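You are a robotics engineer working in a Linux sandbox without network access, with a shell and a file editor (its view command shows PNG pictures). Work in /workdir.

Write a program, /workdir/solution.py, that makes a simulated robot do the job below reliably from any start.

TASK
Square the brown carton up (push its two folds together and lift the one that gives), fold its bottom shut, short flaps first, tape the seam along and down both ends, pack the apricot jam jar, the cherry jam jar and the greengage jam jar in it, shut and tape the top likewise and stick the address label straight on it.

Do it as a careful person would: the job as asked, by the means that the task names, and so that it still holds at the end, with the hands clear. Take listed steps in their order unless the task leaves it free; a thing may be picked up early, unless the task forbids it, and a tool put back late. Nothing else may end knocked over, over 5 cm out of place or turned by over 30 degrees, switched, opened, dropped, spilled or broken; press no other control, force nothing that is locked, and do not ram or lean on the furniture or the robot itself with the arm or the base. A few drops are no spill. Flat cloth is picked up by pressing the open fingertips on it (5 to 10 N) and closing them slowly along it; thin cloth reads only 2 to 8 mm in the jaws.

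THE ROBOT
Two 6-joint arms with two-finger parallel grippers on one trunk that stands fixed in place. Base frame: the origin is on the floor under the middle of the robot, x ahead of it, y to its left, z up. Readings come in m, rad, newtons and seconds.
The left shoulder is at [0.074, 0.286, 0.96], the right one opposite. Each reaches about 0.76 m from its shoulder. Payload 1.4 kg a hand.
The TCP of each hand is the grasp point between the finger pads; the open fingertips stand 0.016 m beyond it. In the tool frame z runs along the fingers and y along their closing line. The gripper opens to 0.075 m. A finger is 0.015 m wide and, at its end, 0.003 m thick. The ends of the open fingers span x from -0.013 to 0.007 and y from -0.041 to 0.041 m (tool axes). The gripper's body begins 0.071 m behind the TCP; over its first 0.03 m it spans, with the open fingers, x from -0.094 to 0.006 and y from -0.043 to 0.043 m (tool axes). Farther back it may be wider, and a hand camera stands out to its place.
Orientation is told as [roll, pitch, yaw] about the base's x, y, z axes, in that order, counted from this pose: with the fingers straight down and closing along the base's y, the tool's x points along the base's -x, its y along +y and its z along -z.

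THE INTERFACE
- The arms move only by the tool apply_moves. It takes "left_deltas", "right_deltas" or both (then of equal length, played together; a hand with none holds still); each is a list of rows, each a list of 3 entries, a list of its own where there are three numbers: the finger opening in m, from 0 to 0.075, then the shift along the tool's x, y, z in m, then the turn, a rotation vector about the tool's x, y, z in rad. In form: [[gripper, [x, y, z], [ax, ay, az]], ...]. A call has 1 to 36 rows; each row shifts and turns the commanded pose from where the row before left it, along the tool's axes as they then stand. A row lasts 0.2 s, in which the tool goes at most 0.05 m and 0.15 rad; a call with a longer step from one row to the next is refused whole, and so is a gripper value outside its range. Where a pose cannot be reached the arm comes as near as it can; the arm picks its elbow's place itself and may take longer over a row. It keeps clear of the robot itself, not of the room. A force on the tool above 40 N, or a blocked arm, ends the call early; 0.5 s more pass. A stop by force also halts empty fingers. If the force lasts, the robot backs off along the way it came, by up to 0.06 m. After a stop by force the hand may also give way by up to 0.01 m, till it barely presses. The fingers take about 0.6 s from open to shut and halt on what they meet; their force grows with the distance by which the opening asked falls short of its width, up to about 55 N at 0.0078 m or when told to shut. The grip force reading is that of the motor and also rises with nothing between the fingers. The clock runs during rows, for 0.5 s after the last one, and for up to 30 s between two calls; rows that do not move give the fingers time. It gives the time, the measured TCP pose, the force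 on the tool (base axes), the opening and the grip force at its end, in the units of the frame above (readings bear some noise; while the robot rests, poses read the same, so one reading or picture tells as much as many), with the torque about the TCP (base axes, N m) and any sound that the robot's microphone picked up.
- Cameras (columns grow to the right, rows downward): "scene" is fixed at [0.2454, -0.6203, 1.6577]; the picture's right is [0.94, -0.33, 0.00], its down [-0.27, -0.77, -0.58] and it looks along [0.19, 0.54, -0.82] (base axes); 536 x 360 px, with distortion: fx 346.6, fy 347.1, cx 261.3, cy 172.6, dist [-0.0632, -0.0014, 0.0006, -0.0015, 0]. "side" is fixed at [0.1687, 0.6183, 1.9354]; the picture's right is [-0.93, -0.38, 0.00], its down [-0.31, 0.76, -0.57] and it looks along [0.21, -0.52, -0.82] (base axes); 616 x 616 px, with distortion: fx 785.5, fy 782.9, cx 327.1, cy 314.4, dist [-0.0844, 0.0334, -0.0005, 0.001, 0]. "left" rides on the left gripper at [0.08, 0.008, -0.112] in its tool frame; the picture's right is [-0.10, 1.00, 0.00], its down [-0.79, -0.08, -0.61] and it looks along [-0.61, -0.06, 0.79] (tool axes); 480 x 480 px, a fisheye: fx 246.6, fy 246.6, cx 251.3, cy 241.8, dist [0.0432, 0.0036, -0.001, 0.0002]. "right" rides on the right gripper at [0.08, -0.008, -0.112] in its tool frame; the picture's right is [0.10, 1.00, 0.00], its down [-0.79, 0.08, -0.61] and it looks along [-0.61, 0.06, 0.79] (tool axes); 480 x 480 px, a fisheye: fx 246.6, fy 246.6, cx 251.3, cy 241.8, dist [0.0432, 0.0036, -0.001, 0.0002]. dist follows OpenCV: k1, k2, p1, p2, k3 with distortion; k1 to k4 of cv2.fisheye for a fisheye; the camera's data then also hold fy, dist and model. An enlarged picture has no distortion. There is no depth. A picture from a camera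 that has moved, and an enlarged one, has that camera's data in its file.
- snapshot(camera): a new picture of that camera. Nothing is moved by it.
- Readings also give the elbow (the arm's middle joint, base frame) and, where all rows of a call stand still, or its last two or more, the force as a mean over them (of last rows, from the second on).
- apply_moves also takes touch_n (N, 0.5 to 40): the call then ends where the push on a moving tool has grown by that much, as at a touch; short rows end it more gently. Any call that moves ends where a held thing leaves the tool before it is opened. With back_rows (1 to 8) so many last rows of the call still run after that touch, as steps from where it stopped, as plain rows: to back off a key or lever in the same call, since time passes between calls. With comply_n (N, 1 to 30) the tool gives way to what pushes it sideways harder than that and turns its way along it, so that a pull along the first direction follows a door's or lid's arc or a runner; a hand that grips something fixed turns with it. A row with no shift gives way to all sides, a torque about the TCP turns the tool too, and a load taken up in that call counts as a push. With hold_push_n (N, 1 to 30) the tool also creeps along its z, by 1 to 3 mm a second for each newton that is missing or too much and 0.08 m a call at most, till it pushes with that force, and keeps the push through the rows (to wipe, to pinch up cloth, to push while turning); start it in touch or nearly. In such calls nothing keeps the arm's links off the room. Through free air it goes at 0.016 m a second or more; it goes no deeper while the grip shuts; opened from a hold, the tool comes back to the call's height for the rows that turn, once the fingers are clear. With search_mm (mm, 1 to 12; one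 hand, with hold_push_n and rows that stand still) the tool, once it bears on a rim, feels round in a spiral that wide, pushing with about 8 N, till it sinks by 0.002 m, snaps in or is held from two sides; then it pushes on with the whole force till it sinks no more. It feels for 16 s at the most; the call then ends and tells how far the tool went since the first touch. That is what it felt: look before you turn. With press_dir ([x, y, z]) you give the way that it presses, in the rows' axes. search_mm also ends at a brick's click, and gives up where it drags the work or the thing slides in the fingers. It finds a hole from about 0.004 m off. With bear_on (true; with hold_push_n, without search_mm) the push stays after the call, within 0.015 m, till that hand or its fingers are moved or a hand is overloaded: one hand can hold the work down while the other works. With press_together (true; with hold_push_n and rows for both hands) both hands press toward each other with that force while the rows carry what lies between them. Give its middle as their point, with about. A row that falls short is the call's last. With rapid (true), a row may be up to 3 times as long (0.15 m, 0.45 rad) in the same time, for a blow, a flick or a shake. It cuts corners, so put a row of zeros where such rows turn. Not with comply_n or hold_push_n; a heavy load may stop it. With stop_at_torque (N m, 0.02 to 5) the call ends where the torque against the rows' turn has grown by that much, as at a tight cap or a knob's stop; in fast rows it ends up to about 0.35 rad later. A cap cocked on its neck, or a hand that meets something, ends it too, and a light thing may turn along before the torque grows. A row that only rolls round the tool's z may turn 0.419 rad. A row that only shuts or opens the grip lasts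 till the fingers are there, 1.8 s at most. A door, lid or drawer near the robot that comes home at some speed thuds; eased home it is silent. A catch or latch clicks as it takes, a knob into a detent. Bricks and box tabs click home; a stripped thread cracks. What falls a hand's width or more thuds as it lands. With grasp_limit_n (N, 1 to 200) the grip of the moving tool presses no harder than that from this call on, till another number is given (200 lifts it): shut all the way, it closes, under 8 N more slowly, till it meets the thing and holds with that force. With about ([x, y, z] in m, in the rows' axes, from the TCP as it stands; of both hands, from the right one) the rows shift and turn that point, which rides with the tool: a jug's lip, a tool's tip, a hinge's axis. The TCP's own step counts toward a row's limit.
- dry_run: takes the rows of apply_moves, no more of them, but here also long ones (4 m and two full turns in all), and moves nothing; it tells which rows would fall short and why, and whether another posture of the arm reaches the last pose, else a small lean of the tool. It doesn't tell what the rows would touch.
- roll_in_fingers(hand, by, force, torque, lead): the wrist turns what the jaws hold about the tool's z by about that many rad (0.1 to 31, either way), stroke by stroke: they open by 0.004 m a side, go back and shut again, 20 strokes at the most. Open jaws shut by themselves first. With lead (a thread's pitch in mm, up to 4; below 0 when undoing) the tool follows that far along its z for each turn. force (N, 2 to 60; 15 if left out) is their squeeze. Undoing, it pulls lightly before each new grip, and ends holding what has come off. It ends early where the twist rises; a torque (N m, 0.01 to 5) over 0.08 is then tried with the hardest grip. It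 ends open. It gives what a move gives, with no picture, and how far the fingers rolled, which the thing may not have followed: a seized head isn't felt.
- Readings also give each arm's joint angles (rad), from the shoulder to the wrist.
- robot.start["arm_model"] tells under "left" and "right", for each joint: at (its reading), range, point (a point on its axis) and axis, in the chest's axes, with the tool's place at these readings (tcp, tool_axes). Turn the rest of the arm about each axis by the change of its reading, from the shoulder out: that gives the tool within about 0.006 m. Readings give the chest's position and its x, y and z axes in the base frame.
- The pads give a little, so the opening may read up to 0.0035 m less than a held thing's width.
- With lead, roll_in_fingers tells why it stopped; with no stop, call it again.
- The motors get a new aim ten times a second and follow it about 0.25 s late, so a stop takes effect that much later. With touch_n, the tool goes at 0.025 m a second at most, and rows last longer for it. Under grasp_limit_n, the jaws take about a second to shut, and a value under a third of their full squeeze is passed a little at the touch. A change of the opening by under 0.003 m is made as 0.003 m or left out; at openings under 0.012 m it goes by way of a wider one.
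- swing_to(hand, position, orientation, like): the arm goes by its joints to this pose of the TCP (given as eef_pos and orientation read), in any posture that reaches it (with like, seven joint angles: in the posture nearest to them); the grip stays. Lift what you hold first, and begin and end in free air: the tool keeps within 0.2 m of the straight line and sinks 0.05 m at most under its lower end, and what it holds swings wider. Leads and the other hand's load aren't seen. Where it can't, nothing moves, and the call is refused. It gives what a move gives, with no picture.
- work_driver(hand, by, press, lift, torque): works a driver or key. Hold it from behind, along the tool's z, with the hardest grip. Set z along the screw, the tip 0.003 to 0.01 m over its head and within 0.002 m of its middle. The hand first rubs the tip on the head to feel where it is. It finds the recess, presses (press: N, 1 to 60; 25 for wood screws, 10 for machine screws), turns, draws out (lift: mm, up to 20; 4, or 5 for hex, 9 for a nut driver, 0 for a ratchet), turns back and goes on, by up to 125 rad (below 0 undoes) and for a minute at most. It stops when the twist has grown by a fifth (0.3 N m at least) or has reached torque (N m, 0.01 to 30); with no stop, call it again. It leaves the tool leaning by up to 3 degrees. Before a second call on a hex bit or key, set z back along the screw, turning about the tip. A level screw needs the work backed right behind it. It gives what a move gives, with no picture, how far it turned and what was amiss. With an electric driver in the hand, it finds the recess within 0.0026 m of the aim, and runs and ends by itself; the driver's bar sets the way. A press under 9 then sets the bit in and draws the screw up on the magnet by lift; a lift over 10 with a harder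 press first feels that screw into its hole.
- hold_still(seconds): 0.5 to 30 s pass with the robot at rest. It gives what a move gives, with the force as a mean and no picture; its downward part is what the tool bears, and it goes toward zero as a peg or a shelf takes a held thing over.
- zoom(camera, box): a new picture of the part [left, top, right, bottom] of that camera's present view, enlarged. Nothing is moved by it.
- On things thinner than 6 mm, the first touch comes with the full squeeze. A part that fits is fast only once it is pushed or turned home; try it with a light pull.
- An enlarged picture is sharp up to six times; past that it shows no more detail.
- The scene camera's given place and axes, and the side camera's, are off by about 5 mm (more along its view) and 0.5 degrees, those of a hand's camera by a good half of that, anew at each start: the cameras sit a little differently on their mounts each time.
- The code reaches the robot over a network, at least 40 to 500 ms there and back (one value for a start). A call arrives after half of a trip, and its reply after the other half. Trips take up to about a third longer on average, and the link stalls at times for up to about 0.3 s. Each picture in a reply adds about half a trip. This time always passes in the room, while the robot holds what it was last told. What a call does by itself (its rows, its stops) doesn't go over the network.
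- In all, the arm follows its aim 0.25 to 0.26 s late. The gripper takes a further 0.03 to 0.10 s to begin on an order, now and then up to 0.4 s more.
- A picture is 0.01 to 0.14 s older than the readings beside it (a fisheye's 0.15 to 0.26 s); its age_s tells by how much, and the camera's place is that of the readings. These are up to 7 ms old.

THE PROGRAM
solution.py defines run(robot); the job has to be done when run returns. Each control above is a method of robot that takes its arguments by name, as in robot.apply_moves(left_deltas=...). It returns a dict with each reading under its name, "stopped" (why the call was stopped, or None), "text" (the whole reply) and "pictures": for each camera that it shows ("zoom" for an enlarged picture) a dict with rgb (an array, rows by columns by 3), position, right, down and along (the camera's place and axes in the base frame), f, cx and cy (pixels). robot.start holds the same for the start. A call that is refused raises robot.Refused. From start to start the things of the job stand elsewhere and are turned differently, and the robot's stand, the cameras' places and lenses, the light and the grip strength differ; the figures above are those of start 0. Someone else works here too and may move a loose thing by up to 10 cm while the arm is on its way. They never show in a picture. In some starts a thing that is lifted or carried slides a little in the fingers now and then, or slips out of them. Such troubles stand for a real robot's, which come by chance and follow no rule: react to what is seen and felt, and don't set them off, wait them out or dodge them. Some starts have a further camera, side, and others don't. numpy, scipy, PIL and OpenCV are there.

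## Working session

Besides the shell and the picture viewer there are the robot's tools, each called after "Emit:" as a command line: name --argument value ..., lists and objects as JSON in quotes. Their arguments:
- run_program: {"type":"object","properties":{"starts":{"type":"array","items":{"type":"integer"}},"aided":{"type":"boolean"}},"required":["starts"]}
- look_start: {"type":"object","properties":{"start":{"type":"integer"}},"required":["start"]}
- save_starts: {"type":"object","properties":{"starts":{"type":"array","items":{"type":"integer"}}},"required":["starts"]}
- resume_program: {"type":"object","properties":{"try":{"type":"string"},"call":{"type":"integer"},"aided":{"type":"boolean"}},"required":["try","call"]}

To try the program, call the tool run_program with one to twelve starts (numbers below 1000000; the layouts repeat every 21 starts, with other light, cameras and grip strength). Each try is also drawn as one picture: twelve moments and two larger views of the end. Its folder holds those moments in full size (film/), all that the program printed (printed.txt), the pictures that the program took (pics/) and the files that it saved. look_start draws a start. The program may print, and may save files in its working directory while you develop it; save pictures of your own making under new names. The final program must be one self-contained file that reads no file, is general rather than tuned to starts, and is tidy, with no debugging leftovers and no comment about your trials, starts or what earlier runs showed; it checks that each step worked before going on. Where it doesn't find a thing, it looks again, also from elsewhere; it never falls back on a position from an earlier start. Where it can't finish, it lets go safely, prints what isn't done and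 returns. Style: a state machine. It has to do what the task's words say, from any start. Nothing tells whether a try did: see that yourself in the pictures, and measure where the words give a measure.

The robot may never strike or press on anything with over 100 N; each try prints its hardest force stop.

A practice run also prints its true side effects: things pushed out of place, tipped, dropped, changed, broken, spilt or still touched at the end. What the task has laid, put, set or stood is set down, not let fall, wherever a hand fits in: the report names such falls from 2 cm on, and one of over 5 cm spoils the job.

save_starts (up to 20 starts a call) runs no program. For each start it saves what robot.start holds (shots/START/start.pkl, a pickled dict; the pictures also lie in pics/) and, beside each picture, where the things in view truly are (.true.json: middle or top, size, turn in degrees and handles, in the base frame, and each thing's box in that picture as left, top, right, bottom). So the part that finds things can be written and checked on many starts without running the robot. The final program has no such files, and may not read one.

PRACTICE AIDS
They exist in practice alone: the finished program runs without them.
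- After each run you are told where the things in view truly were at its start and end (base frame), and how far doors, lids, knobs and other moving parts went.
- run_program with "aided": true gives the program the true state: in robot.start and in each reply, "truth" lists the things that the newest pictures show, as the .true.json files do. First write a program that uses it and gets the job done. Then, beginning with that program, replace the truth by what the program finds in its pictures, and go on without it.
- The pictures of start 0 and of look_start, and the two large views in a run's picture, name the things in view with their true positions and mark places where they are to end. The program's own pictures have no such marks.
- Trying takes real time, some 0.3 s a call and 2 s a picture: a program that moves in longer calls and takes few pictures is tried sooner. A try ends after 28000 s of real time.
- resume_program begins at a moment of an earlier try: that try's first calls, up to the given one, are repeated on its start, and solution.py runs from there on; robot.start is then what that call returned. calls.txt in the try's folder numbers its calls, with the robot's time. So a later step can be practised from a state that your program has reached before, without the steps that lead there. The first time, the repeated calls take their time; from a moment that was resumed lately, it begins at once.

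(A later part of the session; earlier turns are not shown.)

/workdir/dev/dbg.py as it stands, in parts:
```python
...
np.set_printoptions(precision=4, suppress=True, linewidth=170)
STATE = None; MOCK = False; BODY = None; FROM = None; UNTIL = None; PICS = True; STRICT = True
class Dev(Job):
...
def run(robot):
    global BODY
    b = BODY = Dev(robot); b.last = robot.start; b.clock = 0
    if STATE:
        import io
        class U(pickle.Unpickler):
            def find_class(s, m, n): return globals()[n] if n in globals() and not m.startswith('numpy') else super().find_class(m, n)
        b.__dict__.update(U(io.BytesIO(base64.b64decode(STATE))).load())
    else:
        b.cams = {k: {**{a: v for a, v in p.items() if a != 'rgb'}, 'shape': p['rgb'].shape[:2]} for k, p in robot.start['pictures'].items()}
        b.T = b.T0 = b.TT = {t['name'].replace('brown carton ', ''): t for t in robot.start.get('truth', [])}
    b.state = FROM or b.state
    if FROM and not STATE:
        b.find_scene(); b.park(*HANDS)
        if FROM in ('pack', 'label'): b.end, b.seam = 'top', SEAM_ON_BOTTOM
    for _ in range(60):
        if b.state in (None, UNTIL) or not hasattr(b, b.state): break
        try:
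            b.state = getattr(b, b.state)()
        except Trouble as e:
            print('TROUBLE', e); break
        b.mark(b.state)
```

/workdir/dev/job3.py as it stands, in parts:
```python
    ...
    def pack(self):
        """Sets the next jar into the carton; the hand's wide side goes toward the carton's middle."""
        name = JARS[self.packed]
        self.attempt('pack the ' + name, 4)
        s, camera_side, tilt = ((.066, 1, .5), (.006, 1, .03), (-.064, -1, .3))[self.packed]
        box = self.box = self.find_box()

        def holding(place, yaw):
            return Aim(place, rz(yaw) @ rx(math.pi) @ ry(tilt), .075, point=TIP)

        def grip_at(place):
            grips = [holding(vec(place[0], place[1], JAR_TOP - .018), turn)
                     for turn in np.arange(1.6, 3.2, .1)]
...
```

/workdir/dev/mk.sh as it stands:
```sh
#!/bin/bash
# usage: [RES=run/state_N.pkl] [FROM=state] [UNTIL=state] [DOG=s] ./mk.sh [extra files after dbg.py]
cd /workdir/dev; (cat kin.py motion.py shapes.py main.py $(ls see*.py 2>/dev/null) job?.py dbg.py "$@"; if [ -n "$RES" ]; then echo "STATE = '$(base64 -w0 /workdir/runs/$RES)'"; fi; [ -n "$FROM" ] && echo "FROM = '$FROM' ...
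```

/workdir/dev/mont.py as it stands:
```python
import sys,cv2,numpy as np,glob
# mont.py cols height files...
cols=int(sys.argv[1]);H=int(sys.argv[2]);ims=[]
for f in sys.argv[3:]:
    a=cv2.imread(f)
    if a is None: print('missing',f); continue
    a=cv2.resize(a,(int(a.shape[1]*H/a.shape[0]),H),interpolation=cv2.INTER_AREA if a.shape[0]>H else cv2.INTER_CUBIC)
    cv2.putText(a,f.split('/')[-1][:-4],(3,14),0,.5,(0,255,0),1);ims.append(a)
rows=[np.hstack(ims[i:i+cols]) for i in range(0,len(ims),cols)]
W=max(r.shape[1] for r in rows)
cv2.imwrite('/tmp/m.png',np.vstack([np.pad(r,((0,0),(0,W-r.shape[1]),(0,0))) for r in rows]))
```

```bash
cd /workdir/runs/083_start11; head -22 printed.txt | cut -c1-130; python3 /workdir/dev/mont.py 6 240 $(ls q*.jpg) $(ls p*.png | grep down)
```

```text
   box  [0.445, -0.004, 0.748] 152.0 tilt 90
box [ 0.445 -0.004  0.748] -28.000000000000014 90.0
shut r p [ 0.377 -0.288  0.796] err [-2. -0.  2.] deg [0.3 0.2 0.2] F [ 0.7 -1.4  5.5] w 0.0509 m 0.75
over r p [ 0.473 -0.021  0.985] err [-1. -1.  0.] deg [-0.3  0.3  0. ] F [-2.2 -1.6 -2.3] w 0.0509 m 0.16
   over bbf=90 btf=0 bw=90 fbf=90 ftf=-1 lbf=90 ltf=1 lw=90 rtf=1 rw=90 [0.445, -0.004, 0.748] 152.0 tilt 90
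[0.472, -0.015, 0.977] 4
in r p [ 0.504 -0.039  0.815] err [ 1. -4.  0.] deg [-1.   0.3  0.1] F [-0.6 -0.1 -1.2] w 0.0509 m 0.13
    bbf=90 btf=0 bw=90 fbf=90 ftf=-1 lbf=90 ltf=1 lw=90 rbf=90 rtf=1 [0.445, -0.004, 0.748] 152.0 tilt 90
down r p [ 0.503 -0.038  0.787] err [-1. -3. -3.] deg [-0.4  0.7  0.3] F [ 0.3  0.2 -1.6] w 0.0508 m 0.13
   down bbf=90 btf=0 bw=90 fbf=90 ftf=-1 lbf=90 ltf=1 lw=90 rbf=90 rw=90 [0.445, -0.004, 0.748] 152.0 tilt 90
[0.501, -0.032, 0.78] 3
   packed  [0.445, -0.004, 0.748] 152.0 tilt 90
[0.503, -0.031, 0.777] 0
== mark pack call 182 t=343.5
   box  [0.445, -0.004, 0.748] 152.0 tilt 90
box [ 0.445 -0.004  0.748] -28.000000000000014 90.0
shut r p [ 0.339 -0.391  0.793] err [ 0. -1. -1.] deg [ 0.  -0.4  0.4] F [0.3 0.3 3.3] w 0.051 m 0.83
over r p [ 0.449 -0.006  0.982] err [ 1. -0. -3.] deg [-0.1  0.  -0.3] F [-0.9  0.2 -0.8] w 0.051 m 0.10
   over bbf=90 btf=0 bw=90 fbf=90 ftf=-1 lbf=90 ltf=1 lw=90 rtf=1 rw=90 [0.445, -0.004, 0.748] 152.0 tilt 90
[0.453, 0.0, 0.975] 13
in r p [ 0.452 -0.01   0.816] err [ 1. -3.  1.] deg [-0.3 -0.  -0.6] F [ 0.4  0.6 -1.6] w 0.051 m 0.14
    bbf=90 btf=0 bw=90 fbf=90 ftf=-1 lbf=90 ltf=1 lw=90 rbf=90 rtf=1 [0.445, -0.004, 0.748] 152.0 tilt 90
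```

View /tmp/m.png

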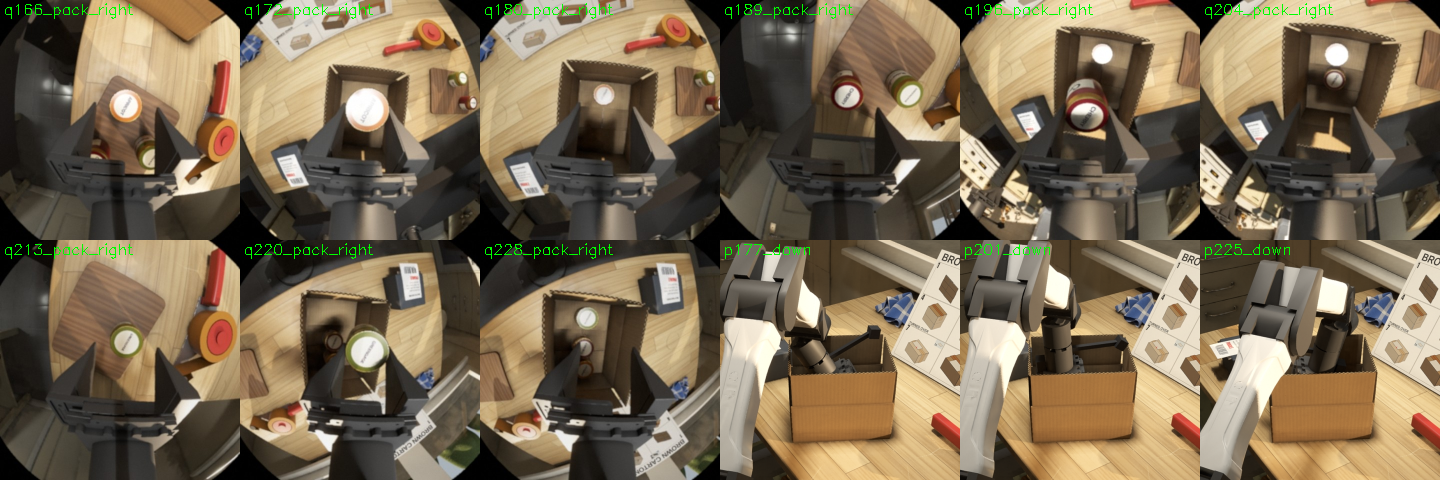

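```bash
cd /workdir/dev; sed -i 's/((.066, 1, .5), (.006, 1, .03)/((.067, 1, .5), (.003, 1, .02)/' job3.py; RES=083_start11/state_230.pkl DOG=700 ./mk.sh; timeout 300 python3 mock.py 11; sed -i "s/if FROM in ('pack', 'label'): b.end/if FROM in ('pack', 'label') or TOP: b.gone = JARS * (FROM != 'pack'); b.end/; s/STRICT = True/STRICT = True; TOP = False/" dbg.py; echo "TOP = True" > top.py; FROM=fold_short ./mk.sh top.py; timeout 300 python3 mock.py 0 5 10 18; grep -n "def fold_short\|def fold_long\|def tape\|def fetch_gun\|def return_gun" ../solution.py
```

```text
ok
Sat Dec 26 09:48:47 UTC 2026
--- start 11
!!! NEAR fold_short:611 ('arms',) Lfinger-Rfinger(+7) 1mm
!!! NEAR fold_short:617 ('arms',) Lfinger-Rfinger(+7) -1mm
!!! NEAR fold_short:617 ('left', '~long1') body 6mm
!!! NEAR fold_long:657 ('left', 'TRUNK')  3mm
!!! NEAR tape:713 ('left', 'LEAD')  -4mm
!!! NEAR roll:737 ('right', '~carton') blade 5mm
!!! NEAR roll:737 ('right', '~carton') blade -3mm
!!! NEAR roll:737 ('right', '~carton') blade -9mm
!!! NEAR tape2:753 ('right', '~carton') blade 3mm
!!! NEAR return_gun:764 ('right', '~table') roll 5mm
sim time 153
ok
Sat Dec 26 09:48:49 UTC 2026
--- start 0
!!! NEAR fold_short:611 ('arms',) Lfinger-Rfinger(+7) 1mm
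!!! NEAR fold_short:617 ('arms',) Lfinger-Rfinger(+7) -1mm
!!! NEAR fold_short:617 ('left', '~long1') body 6mm
!!! NEAR fold_long:657 ('left', 'TRUNK')  1mm
!!! NEAR tape:713 ('left', 'LEAD')  -7mm
!!! NEAR roll:737 ('right', '~carton') blade 5mm
!!! MARGIN roll:737 right 0.05 [ 1.38  0.49  2.56 -1.49  1.91 -0.94] [0.23  0.122 0.927]
!!! NEAR roll:737 ('right', '~carton') blade -3mm
!!! NEAR roll:737 ('right', '~carton') blade -9mm
!!! NEAR tape2:753 ('right', '~carton') blade 3mm
!!! NEAR return_gun:764 ('right', '~table') roll 4mm
sim time 156
--- start 5
!!! NEAR fold_short:611 ('arms',) Lfinger-Rfinger(+7) 1mm
!!! NEAR fold_short:617 ('arms',) Lfinger-Rfinger(+7) -1mm
!!! NEAR fold_short:617 ('left', '~long1') body 6mm
!!! NEAR fold_long:657 ('left', 'TRUNK')  1mm
!!! NEAR tape:713 ('left', 'LEAD')  -4mm
!!! NEAR roll:737 ('right', '~carton') blade 5mm
!!! NEAR roll:737 ('right', '~carton') blade -3mm
!!! NEAR roll:737 ('right', '~carton') blade -9mm
!!! NEAR tape2:753 ('right', '~carton') blade 3mm
!!! NEAR return_gun:764 ('right', '~table') roll 3mm
sim time 158
--- start 10
!!! NEAR fold_short:611 ('arms',) Lfinger-Rfinger(+7) 1mm
!!! NEAR fold_short:617 ('arms',) Lfinger-Rfinger(+7) -1mm
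!!! NEAR fold_short:617 ('left', '~long1') body 6mm
!!! MARGIN fold_long:657 left 0.05 [ 1.07  0.7   2.57 -1.49  2.51 -1.11] [0.368 0.067 0.861]
!!! NEAR fetch_gun:690 ('right', '~table') roll 6mm
!!! NEAR tape:713 ('left', 'LEAD')  -10mm
!!! NEAR roll:737 ('right', '~carton') blade 5mm
!!! NEAR roll:737 ('right', '~carton') blade -3mm
!!! NEAR roll:737 ('right', '~carton') blade -9mm
!!! NEAR tape2:753 ('right', '~carton') blade 3mm
!!! NEAR return_gun:764 ('right', '~table') roll 1mm
sim time 156
--- start 18
!!! NEAR fold_short:611 ('arms',) Lfinger-Rfinger(+7) 1mm
!!! NEAR fold_short:617 ('arms',) Lfinger-Rfinger(+7) -1mm
!!! NEAR fold_short:617 ('left', '~long1') body 6mm
!!! NEAR fold_long:657 ('left', 'TRUNK')  1mm
!!! NEAR tape:713 ('left', 'LEAD')  -7mm
!!! NEAR roll:737 ('right', '~carton') blade 5mm
!!! MARGIN roll:737 right 0.05 [ 1.38  0.49  2.56 -1.49  1.91 -0.94] [0.23  0.122 0.927]
!!! NEAR roll:737 ('right', '~carton') blade -3mm
!!! NEAR roll:737 ('right', '~carton') blade -9mm
!!! NEAR tape2:753 ('right', '~carton') blade 3mm
!!! NEAR return_gun:764 ('right', '~table') roll 4mm
sim time 157
586:    def fold_short(self):
625:    def fold_long(self):
667:    def fetch_gun(self):
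699:    def tape(self):
722:    def tape2(self):
758:    def return_gun(self):
```

```bash
cd /workdir/dev; RES=083_start11/state_230.pkl DOG=700 ./mk.sh
```

```text
ok
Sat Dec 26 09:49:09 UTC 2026
```

Emit:
resume_program --try "083_start11" --call 230 --aided true

```text
start 11: the program crashed; ended at 421 s after 3 calls; force stops 0; side effects: none; picture: runs/084_start11/film.png
truly, at the start (base frame, m): brown carton middle [0.415, 0.065, 0.742], turned -86.0 degrees; apricot jam jar middle [0.379, -0.288, 0.782], turned -112.0 degrees; brown carton inside top [0.373, 0.062, 0.818], turned -86.0 degrees; cherry jam jar middle [0.338, -0.39, 0.782], turned -112.0 degrees; greengage jam jar middle [0.438, -0.371, 0.782], turned -112.0 degrees; address label middle [0.373, 0.281, 0.815], turned -97.0 degrees; brown carton right bottom flap middle [0.346, -0.12, 0.744], turned to -0.0 degrees (shut 90.0, open 0.0); brown carton back bottom flap middle [0.34, -0.091, 0.751], turned to 0.0 degrees (shut 90.0, open 0.0); brown carton right wall middle [0.429, -0.114, 0.744], turned to 2.0 degrees (shut 90.0, open 0.0); label feeder middle [0.399, 0.278, 0.777], turned -97.0 degrees; brown carton back wall middle [0.426, -0.084, 0.751], turned to 178.0 degrees (shut 90.0, open 0.0); jam board middle [0.396, -0.354, 0.746], turned -112.0 degrees; brown carton right top flap middle [0.511, -0.108, 0.744], turned to -0.0 degrees (shut 90.0, open 0.0); brown carton back top flap middle [0.512, -0.077, 0.751], turned to 0.0 degrees (shut 90.0, open 0.0); brown carton front bottom flap middle [0.328, 0.059, 0.742], turned to 0.0 degrees (shut 90.0, open 0.0); brown carton left bottom flap middle [0.33, 0.089, 0.748], turned to 0.0 degrees (shut 90.0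, open 0.0)
truly, at the end (base frame, m): brown carton middle [0.408, -0.071, 0.79], turned 152.0 degrees; apricot jam jar middle [0.503, -0.031, 0.777], turned 127.0 degrees; cherry jam jar middle [0.453, -0.008, 0.775], turned 127.0 degrees; greengage jam jar middle [0.389, 0.029, 0.777], turned -52.0 degrees; address label middle [0.373, 0.281, 0.815], turned -97.0 degrees; jam board middle [0.396, -0.354, 0.746], turned -112.0 degrees; label feeder middle [0.399, 0.278, 0.777], turned -97.0 degrees
truly, parts that move: brown carton right bottom flap turns from 90 (shut) to 0 (open) degrees: -0 at the start, -0 to 89.7 on the way, 89.7 at the end; brown carton back bottom flap turns from 90 (shut) to 0 (open) degrees: 0 at the start, 0 to 0 on the way, 0 at the end; brown carton right wall turns from 90 (shut) to 0 (open) degrees: 2 at the start, 2 to 90 on the way, 90 at the end; brown carton back wall turns from 90 (shut) to 0 (open) degrees: 178 at the start, 90 to 178 on the way, 90 at the end; brown carton right top flap turns from 90 (shut) to 0 (open) degrees: -0 at the start, -0 to 1 on the way, 1 at the end; brown carton back top flap turns from 90 (shut) to 0 (open) degrees: 0 at the start, 0 to 0.1 on the way, 0.1 at the end; brown carton front bottom flap turns from 90 (shut) to 0 (open) degrees: 0 at the start, 0 to 0 on the way, 0 at the end; brown carton left bottom flap turns from 90 (shut) to 0 (open) degrees: 0 at the start, 0 to 89.7 on the way, 89.7 at the end
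   box  None None tilt 90
wall 5 s
Traceback (most recent call last):
  File "solution.py", line 1019, in run
    _run(robot)
    ~~~~^^^^^^^
  File "solution.py", line 996, in run
    b.state = getattr(b, b.state)()
              ~~~~~~~~~~~~~~~~~~~^^
  File "solution.py", line 589, in fold_short
    box = self.box = self.find_box()
                     ~~~~~~~~~~~~~^^
  File "solution.py", line 964, in find_box
    else: c = (vec(*f['centre']) + T['back wall']['centre']) / 2
                                   ~^^^^^^^^^^^^^
KeyError: 'back wall'
```

```bash
cd /workdir/runs/084_start11; grep -v " [lr] p \[" printed.txt | cut -c1-110 | head -40; python3 /workdir/dev/mont.py 5 240 $(ls p*.png | grep -v boxs)
```

```text
   box  None None tilt 90
wall 5 s
Traceback (most recent call last):
  File "solution.py", line 1019, in run
    _run(robot)
    ~~~~^^^^^^^
  File "solution.py", line 996, in run
    b.state = getattr(b, b.state)()
              ~~~~~~~~~~~~~~~~~~~^^
  File "solution.py", line 589, in fold_short
    box = self.box = self.find_box()
                     ~~~~~~~~~~~~~^^
  File "solution.py", line 964, in find_box
    else: c = (vec(*f['centre']) + T['back wall']['centre']) / 2
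                                   ~^^^^^^^^^^^^^
KeyError: 'back wall'
```

View /tmp/m.png

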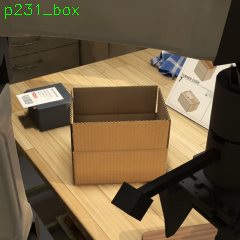

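```bash
cd /workdir; ls; ls dev; wc -l dev/*.py; cat mk.sh 2>/dev/null || cat dev/mk.sh
```

```text
__pycache__
dev
pics
runs
shots
solution.py
start0
bot0.py
col.py
dbg.py
dog.py
e1.py
e2.py
e_door.py
e_gun.py
e_long.py
e_over.py
e_pinhook.py
e_short.py
e_stand.py
e_wedge.py
job1.py
job2.py
job3.py
kin.py
main.py
mk.sh
mock.py
mont.py
motion.py
off.py
reg.py
see0.py
shapes.py
top.py
   89 dev/bot0.py
   25 dev/col.py
  120 dev/dbg.py
   21 dev/dog.py
   19 dev/e1.py
   62 dev/e2.py
   29 dev/e_door.py
   19 dev/e_gun.py
   19 dev/e_long.py
   19 dev/e_over.py
   27 dev/e_pinhook.py
   18 dev/e_short.py
   36 dev/e_stand.py
   26 dev/e_wedge.py
  136 dev/job1.py
  187 dev/job2.py
  108 dev/job3.py
  115 dev/kin.py
    4 dev/main.py
   70 dev/mock.py
   11 dev/mont.py
  189 dev/motion.py
   17 dev/off.py
   47 dev/reg.py
   80 dev/see0.py
   60 dev/shapes.py
    1 dev/top.py
 1554 total
#!/bin/bash
# usage: [RES=run/state_N.pkl] [FROM=state] [UNTIL=state] [DOG=s] ./mk.sh [extra files after dbg.py]
cd /workdir/dev; (cat kin.py motion.py shapes.py main.py $(ls see*.py 2>/dev/null) job?.py dbg.py "$@"; if [ -n "$RES" ]; then echo "STATE = '$(base64 -w0 /workdir/runs/$RES)'"; fi; [ -n "$FROM" ] && echo "FROM = '$FROM'"; [ -n "$UNTIL" ] && echo "UNTIL = '$UNTIL'"; sed "s/DOGTIME/${DOG:-600}/g" dog.py) > /workdir/solution.py; python3 -m py_compile /workdir/solution.py && echo ok; date
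```

```bash
cd /workdir/dev; cat kin.py motion.py shapes.py main.py
```

```text
import math, time
import numpy as np
import cv2
from scipy.spatial.transform import Rotation as Rot

def vec(*a): return np.array(a, float)
def unit(v):
    v = np.asarray(v, float); return v / (np.linalg.norm(v) + 1e-12)
def norm(v): return float(np.linalg.norm(v))
def rotv(v): return Rot.from_rotvec(v).as_matrix()
def logr(R): return Rot.from_matrix(R).as_rotvec()
def rx(a): return rotv([a, 0, 0])
def ry(a): return rotv([0, a, 0])
def rz(a): return rotv([0, 0, a])
rad = math.radians
deg = math.degrees
X, Y, Z = np.eye(3)
DOWN = np.diag([-1., 1, -1])
def from_rpy(o): return Rot.from_euler('xyz', o).as_matrix() @ DOWN
def to_rpy(R): return Rot.from_matrix(R @ DOWN).as_euler('xyz')
def frame(z, x=None, y=None):
    z = unit(z)
    if x is not None:
        x = unit(np.asarray(x, float) - np.dot(x, z) * z); y = np.cross(z, x)
    else:
        y = unit(np.asarray(y, float) - np.dot(y, z) * z); x = np.cross(y, z)
    return np.column_stack([x, y, z])

BASE = {'left': vec(.06, .3, .96), 'right': vec(.06, -.3, .96)}
LO = vec(-2.58, -1.535, .035, -1.535, .035, -2.059)
HI = vec(3.01, 2.059, 3.054, 1.535, 3.106, 2.059)
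UP, FORE, BEND, L4, L5, OFF = .264, .2523, .2403, .074, .167, .044
def ik(hand, p, R):
    sg = 1 if hand == 'right' else -1
    w = p - OFF * R[:, 0] - L5 * R[:, 2] - BASE[hand]
    az = math.atan2(w[1], w[0])
    f, l = vec(math.cos(az), math.sin(az), 0), vec(-math.sin(az), math.cos(az), 0)
    z = R[:, 2]
    pitch = math.atan2(z @ f, z[2]) % (2 * math.pi)
    side = math.asin(np.clip(z @ l, -1, 1))
    a5 = -math.cos(pitch) * f + math.sin(pitch) * Z
    roll = math.atan2(np.cross(-a5, R[:, 0]) @ z, -a5 @ R[:, 0])
    r, h = w @ f - .02 - L4 * math.sin(pitch), w[2] - L4 * math.cos(pitch)
    d = math.hypot(r, h)
    c = (d * d - UP * UP - FORE * FORE) / (2 * UP * FORE)
    e = math.acos(np.clip(c, -1, 1))
    q2 = math.atan2(r, h) - math.atan2(FORE * math.sin(e), UP + FORE * math.cos(e))
    q3 = e + BEND
    q = vec(sg * az, q2, q3, pitch - q2 - q3, math.pi / 2 - sg * side, sg * roll)
    return q, UP + FORE - d
HAND_BALLS = np.array([[-.08, -.029, -.086, .022], [-.08, .029, -.086, .022], [-.008, -.029, -.086, .022], [-.008, .029, -.086, .022],
                       [-.07, -.05, -.06, .026], [-.07, .05, -.06, .026], [.08, 0, -.112, .025], [-.044, 0, -.115, .034],
                       [-.044, 0, -.167, .036]])
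def trunk_gap(p, R):
    balls = p + HAND_BALLS[:, :3] @ R.T
    chest = np.hypot(np.maximum(balls[:, 0] - .162, 0), np.maximum(balls[:, 2] - .852, 0))
    post = np.hypot(np.maximum(np.hypot(balls[:, 0] - .06, np.abs(balls[:, 1]) - .3) - .057, 0), np.maximum(balls[:, 2] - .99, 0))
    return np.min(np.minimum(chest, post) - HAND_BALLS[:, 3])
def margin(hand, p, R):
    q, slack = ik(hand, p, R)
    return min(np.min(q - LO), np.min(HI - q), slack * 8, trunk_gap(p, R) * 8)
ARM_BALLS = np.array([
    [0, -7, 0, 5, 9], [0, -4, 34, -16, 21], [0, -4, -34, -16, 21], [0, -78, 45, -65, 19], [0, -78, -45, -65, 19], [0, -10, 36, -60, 27],
    [0, -10, -36, -60, 27], [0, -60, 0, -92, 37], [0, 86, 0, -122, 14], [0, 25, 0, -124, 12], [0, -44, 0, -161, 34],
    [1, 0, 0, -67, 48], [1, 16, 0, -36, 30], [1, -51, 0, -33, 33], [1, 20, 0, 5, 22], [1, -71, 0, -1, 33],
    [2, 0, 0, 0, 46], [2, -7, 0, -66, 43], [2, -4, 0, -121, 34], [2, -5, 0, -189, 48], [2, 10, 0, -254, 57]])
def arm_gap(left, right):
    """The room between the two arms at these poses, the hands' room from each other left out."""
    link, centres = ARM_BALLS[:, 0], []
    for hand, (p, R) in ('left', left), ('right', right):
        _, elbow, knuckle, wrist = fk(hand, ik(hand, p, R)[0])[2]
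        side = np.cross(Z, wrist - BASE[hand])
        origins = np.array([p, wrist, knuckle])
        axes = np.array([R, frame(wrist - knuckle, y=side), frame(knuckle - elbow, y=side)])
        centres.append(origins[link] + np.einsum('nij,nj->ni', axes[link], ARM_BALLS[:, 1:4] / 1000))
    gaps = np.linalg.norm(centres[0][:, None] - centres[1], axis=2) - (ARM_BALLS[:, 4:] + ARM_BALLS[:, 4]) / 1000
    in_hand = np.arange(len(link)) < 10
    return gaps[~(in_hand[:, None] & in_hand)].min()
def fk(hand, q):
    sg = 1 if hand == 'right' else -1
    az = sg * q[0]
    f, l = vec(math.cos(az), math.sin(az), 0), vec(-math.sin(az), math.cos(az), 0)
    d = lambda a: math.sin(a) * f + math.cos(a) * Z
    sh = BASE[hand] + .02 * f
    el = sh + UP * d(q[1]); j4 = el + FORE * d(q[1] + q[2] - BEND)
    pitch = q[1] + q[2] + q[3]
    w = j4 + L4 * d(pitch)
    side = -sg * (q[4] - math.pi / 2)
    z = math.cos(side) * d(pitch) + math.sin(side) * l
    a5 = -math.cos(pitch) * f + math.sin(pitch) * Z
    R = frame(z, x=rotv(z * sg * q[5]) @ -a5)
    return w + L5 * z + OFF * R[:, 0], R, [sh, el, j4, w]
def jacobian(hand, q, point):
    """How a point that rides with the tool moves with each joint."""
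    p, R, _ = fk(hand, q)
    local = R.T @ (point - p)
    cols = []
    for e in np.eye(6) * 1e-4:
        p2, R2, _ = fk(hand, q + e)
        cols.append((p2 + R2 @ local - point) / 1e-4)
    return np.column_stack(cols)
def project(cam, P):
    P = np.asarray(P, float); d = P - cam['position']
    x, y, z = d @ cam['right'], d @ cam['down'], d @ cam['along']
    k = cam.get('dist')
    if cam.get('model') == 'fisheye':
        r = np.hypot(x, y) + 1e-12; t = np.arctan2(r, z); t2 = t * t
        s = t * (1 + t2 * (k[0] + t2 * (k[1] + t2 * (k[2] + t2 * k[3])))) / r
        u, v = x * s, y * s
    else:
        u, v = x / z, y / z
        if k is not None:
            r2 = u * u + v * v; s = 1 + r2 * (k[0] + r2 * (k[1] + r2 * k[4]))
            u, v = u * s + 2 * k[2] * u * v + k[3] * (r2 + 2 * u * u), v * s + k[2] * (r2 + 2 * v * v) + 2 * k[3] * u * v
    return np.stack([cam['cx'] + cam['f'] * u, cam['cy'] + cam.get('fy', cam['f']) * v], -1)

HANDS = ('left', 'right')
DEAD_BAND = vec(.007, .021, .017, .018, .017, .014)
SAG = vec(0, 0, .003, 0, 0, 0)
STIFFNESS = vec(80, 80, 80, 10, 10, 10)
MOST_LEAD = .098
TIP = vec(-.003, 0, .016)
NONE = np.zeros(3)


class Aim:
    """Where a point of the tool is to be, how the tool is turned, and the force it is to exert there."""
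    def __init__(self, p, R, grip=None, force=NONE, point=NONE, by_joints=False):
        self.p, self.R, self.grip = np.array(p, float), R, grip
        self.force, self.point, self.by_joints = np.array(force, float), np.array(point, float), by_joints

    @property
    def tcp(self):
        return self.p - self.R @ self.point

    def at(self, point):
        return self.tcp + self.R @ point

    def but(self, shift=NONE, **changes):
        fields = dict(p=self.p, R=self.R, grip=self.grip, force=self.force, point=self.point)
        if 'point' in changes:
            fields['p'] = self.at(changes['point'])
        fields.update(changes)
        fields['p'] = fields['p'] + shift
        return Aim(**fields)

    def toward(self, other, t, hand):
        force = self.force + (other.force - self.force) * t
        grip = self.grip if other.grip is None else other.grip
        if other.by_joints:
            q0, q1 = ik(hand, self.tcp, self.R)[0], ik(hand, other.tcp, other.R)[0]
            p, R, _ = fk(hand, q0 + (q1 - q0) * t)
            return Aim(p + R @ other.point, R, grip, force, other.point)
        p0 = self.at(other.point)
        return Aim(p0 + (other.p - p0) * t, self.R @ rotv(logr(self.R.T @ other.R) * t), grip, force, other.point)


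class Arm:
    """Turns aims into commands that make up for the joints' friction and softness."""
    def __init__(self, hand, reading):
        self.hand = hand
        self.read(reading)
        self.aim = Aim(self.p, self.R, min(self.width, .075))
        self.sent = (self.p, self.R)
        self.q_aim = self.q
        self.lag, self.trim = np.zeros(6), np.zeros(6)
        self.load = None

    def read(self, reading):
        self.p, self.R = vec(*reading[self.hand + '_eef_pos']), from_rpy(reading[self.hand + '_orientation'])
        self.force, self.width = vec(*reading[self.hand + '_contact_force']), reading[self.hand + '_grip_width']
        self.q = ik(self.hand, self.p, self.R)[0]

    def at(self, point):
        return self.p + self.R @ point

    def miss(self):
        return self.at(self.aim.point) - self.aim.p

    def command(self, aim):
        q = ik(self.hand, aim.tcp, aim.R)[0]
        self.lag = np.clip(self.lag + (q - self.q_aim) / .003, -1, 1)
        self.aim, self.q_aim = aim, q
        torque = np.zeros(6)
        if aim.force.any():
            torque += jacobian(self.hand, q, aim.p).T @ aim.force
        if self.load is not None:
            weight, centre = self.load
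            torque += jacobian(self.hand, q, aim.at(centre)).T @ (Z * weight)
        lead = DEAD_BAND * self.lag - SAG + self.trim + torque / STIFFNESS
        lead *= min(1, MOST_LEAD / (norm(fk(self.hand, q + lead)[0] - aim.tcp) + 1e-6))
        return fk(self.hand, np.clip(q + lead, SEND_LO, SEND_HI))[:2]

    def row_to(self, pose, grip):
        (p0, R0), self.sent = self.sent, pose
        return [float(np.clip(grip, 0, .075)), (R0.T @ (pose[0] - p0)).tolist(), logr(R0.T @ pose[1]).tolist()]

    def rebase(self, poses, why):
        """After a stop the command is the measured pose, or lies on the path as far along as the tool got."""
        best = None
        if 'measured' in why:
            best, poses = (0, (self.p, self.R)), []
        for (p0, R0), (p1, R1) in zip(poses, poses[1:]):
            for t in np.linspace(0, 1, 11):
                p, R = p0 + (p1 - p0) * t, R0 @ rotv(logr(R0.T @ R1) * t)
                miss = norm(p - self.p) + .1 * norm(logr(R.T @ self.R))
                if best is None or miss < best[0]:
                    best = miss, (p, R)
        self.sent = best[1]
        self.aim, self.q_aim = Aim(self.p, self.R, self.aim.grip), self.q


SEND_LO, SEND_HI = LO + vec(.01, .01, .3, .008, .01, .01), HI - .008


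class Body:
    """Both arms."""
    def __init__(self, robot):
        self.robot = robot
        self.arms = {hand: Arm(hand, robot.start) for hand in HANDS}
        self.left, self.right = self.arms['left'], self.arms['right']
        self.heard = ''

    def call(self, name, **args):
        reply = getattr(self.robot, name)(**args)
        if 'left_eef_pos' in reply:
            for arm in self.arms.values():
                arm.read(reply)
        return reply

    def move(self, speed=.18, rest=0, options=None, **ways):
        """Plays lists of aims, both hands in step; tells why the robot stopped, if it did."""
        ways = {hand: [way] if isinstance(way, Aim) else list(way) for hand, way in ways.items() if way is not None}
        count = max(len(way) for way in ways.values())
        knots = {hand: [self.arms[hand].aim] for hand in ways}
        lengths = []
        for k in range(count):
            length = 0.
            for hand, way in ways.items():
                a = knots[hand][-1]
                goal = way[min(k, len(way) - 1)]
                b = goal.but(grip=a.grip if goal.grip is None else goal.grip, by_joints=goal.by_joints)
                knots[hand].append(b)
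                middle = a.toward(b, .5, hand)
                length = max(length, norm(middle.tcp - a.tcp) + norm(b.tcp - middle.tcp), norm(logr(a.R.T @ b.R)) / 3.3,
                             norm(b.force - a.force) / 300, .02 * speed if b.grip != a.grip else 0)
            lengths.append(max(length, 1e-4))
        marks = np.concatenate([[0], np.cumsum(lengths)])
        rows = max(1, math.ceil(marks[-1] / (.2 * speed) + .7))
        pace = np.minimum(1, .55 * np.minimum(np.arange(1, rows + 1), np.arange(rows, 0, -1) * .8))
        poses = {hand: [self.arms[hand].sent] for hand in ways}
        grips = {hand: [] for hand in ways}
        for s in list(np.cumsum(pace) / pace.sum() * marks[-1]) + [marks[-1]] * rest:
            k = min(int(np.searchsorted(marks, s - 1e-9)), count) - 1
            t = min(1., (s - marks[k]) / lengths[k])
            aims = {hand: knots[hand][k].toward(knots[hand][k + 1], t, hand) for hand in ways}
            new = {hand: self.arms[hand].command(aims[hand]) for hand in ways}
            old = {hand: poses[hand][-1] for hand in ways}
            parts = max(1, *(math.ceil(max(norm(new[h][0] - old[h][0]) / .0495, norm(logr(old[h][1].T @ new[h][1])) / .149)) for h in ways))
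            for hand in ways:
                (p0, R0), (p1, R1) = old[hand], new[hand]
                for i in range(1, parts + 1):
                    poses[hand].append((p0 + (p1 - p0) * i / parts, R0 @ rotv(logr(R0.T @ R1) * i / parts)))
                    grips[hand].append(aims[hand].grip)
        total = len(next(iter(grips.values())))
        size = math.ceil(total / math.ceil(total / 36))
        for first in range(0, total, size):
            args = {hand + '_deltas': [self.arms[hand].row_to(pose, grip) for pose, grip in
                                       zip(poses[hand][first + 1:first + size + 1], grips[hand][first:])] for hand in ways}
            reply = self.call('apply_moves', **args, **(options or {}))
            if reply['stopped']:
                for hand in HANDS if 'measured' in reply['stopped'] else ways:
                    self.arms[hand].rebase(poses.get(hand, [])[first:first + size + 1], reply['stopped'])
                return reply['stopped']
            if 'out of reach' in reply['text']:
                for hand in ways:
                    if hand + ' hand out of reach' in reply['text']:
                        self.arms[hand].rebase([], 'measured')
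                return 'out of reach'
        return None

    def swing(self, hand, aim):
        """Goes by the joints through free air; this also puts the command on a known pose."""
        arm = self.arms[hand]
        arm.trim = np.zeros(6)
        p, R = arm.command(aim.but(grip=arm.aim.grip))
        self.call('swing_to', hand=hand, position=p.tolist(), orientation=to_rpy(R).tolist())
        arm.sent = (p, R)

    def settle(self, *hands, tries=2, within=.002):
        """Trims the commands until the hands, in free air, read as aimed."""
        for _ in range(tries):
            off = [self.arms[hand] for hand in hands
                   if norm(self.arms[hand].at(self.arms[hand].aim.point) - self.arms[hand].aim.p) > within
                   or norm(logr(self.arms[hand].R.T @ self.arms[hand].aim.R)) > 6 * within]
            if not off:
                return
            for arm in off:
                error = arm.q_aim - arm.q
                big = np.abs(error) > .003
                turned = big & (error * arm.lag < 0)
                arm.trim += np.where(big & (turned | (np.abs(arm.lag) > .9)), .8 * error, 0)
                arm.lag = np.where(big, np.sign(error), arm.lag)
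            self.move(rest=1, **{arm.hand: arm.aim for arm in off})


TABLE = .74
LONG, WIDE, FLAP = .105, .075, .076
SEAM_ON_FLAPS, SEAM_ON_BOTTOM = .174, .103
WORK_YAW = rad(-30)


class Flat:
    """The flat carton: s runs from its left fold to its right one, d from its middle toward the robot."""
    def __init__(self, fold, yaw):
        self.fold, self.yaw = vec(fold[0], fold[1], TABLE), yaw
        self.Q = rz(yaw)
        self.e, self.n = -self.Q[:, 1], -self.Q[:, 0]

    def at(self, s, d, z=0.):
        return self.fold + self.e * s + self.n * d + Z * z


class Box:
    """The standing carton: s runs along the seam away from the robot, t to the left of it, h up from the seam."""
    def __init__(self, centre, yaw, seam, skew=0.):
        self.centre, self.yaw, self.seam, self.skew = vec(centre[0], centre[1], TABLE), yaw, seam, skew
        self.Q = rz(yaw)
        self.e, self.w = self.Q[:, 0], self.Q[:, 1]

    def at(self, s, t, h=0.):
        return self.centre + self.e * s + self.w * t + Z * (self.seam + h)

    def way(self, s, t, h):
        return self.Q @ vec(s, t, h)

    def flap(self, s, t, angle):
        """The flap on the side (s, t), folded in by that many degrees: its hinge, the way up it, and its outward normal."""
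        side, a = self.way(s, t, 0), rad(angle)
        hinge = self.at(s * (LONG - .002), t * (WIDE - .002), -.008 if s else -.004)
        return hinge, Z * math.cos(a) - side * math.sin(a), side * math.cos(a) + Z * math.sin(a)


def pad(opening, side):
    """The end of one finger's pad, in the tool's axes."""
    return vec(-.003, side * opening / 2, .016)


def first_in_reach(options, aims_of, least=.08):
    """The first option whose aims keep the joints off their ends, else the one that comes nearest to that."""
    best = None
    for option in options:
        room = min(margin(hand, aim.tcp, aim.R) for hand, aim in aims_of(option))
        if room >= least:
            return option
        if best is None or room > best[0]:
            best = room, option
    return best[1]


def leaning(hand, aim, axis, least=0.):
    """The aim with the tool turned about that axis, by the least angle that brings it well into reach."""
    aims = [aim.but(R=rotv(axis * angle) @ aim.R) for angle in np.arange(least, least + 1, .025)]
    return first_in_reach(aims, lambda option: [(hand, option)])


class Trouble(Exception):
    """A step that could not be done."""
```

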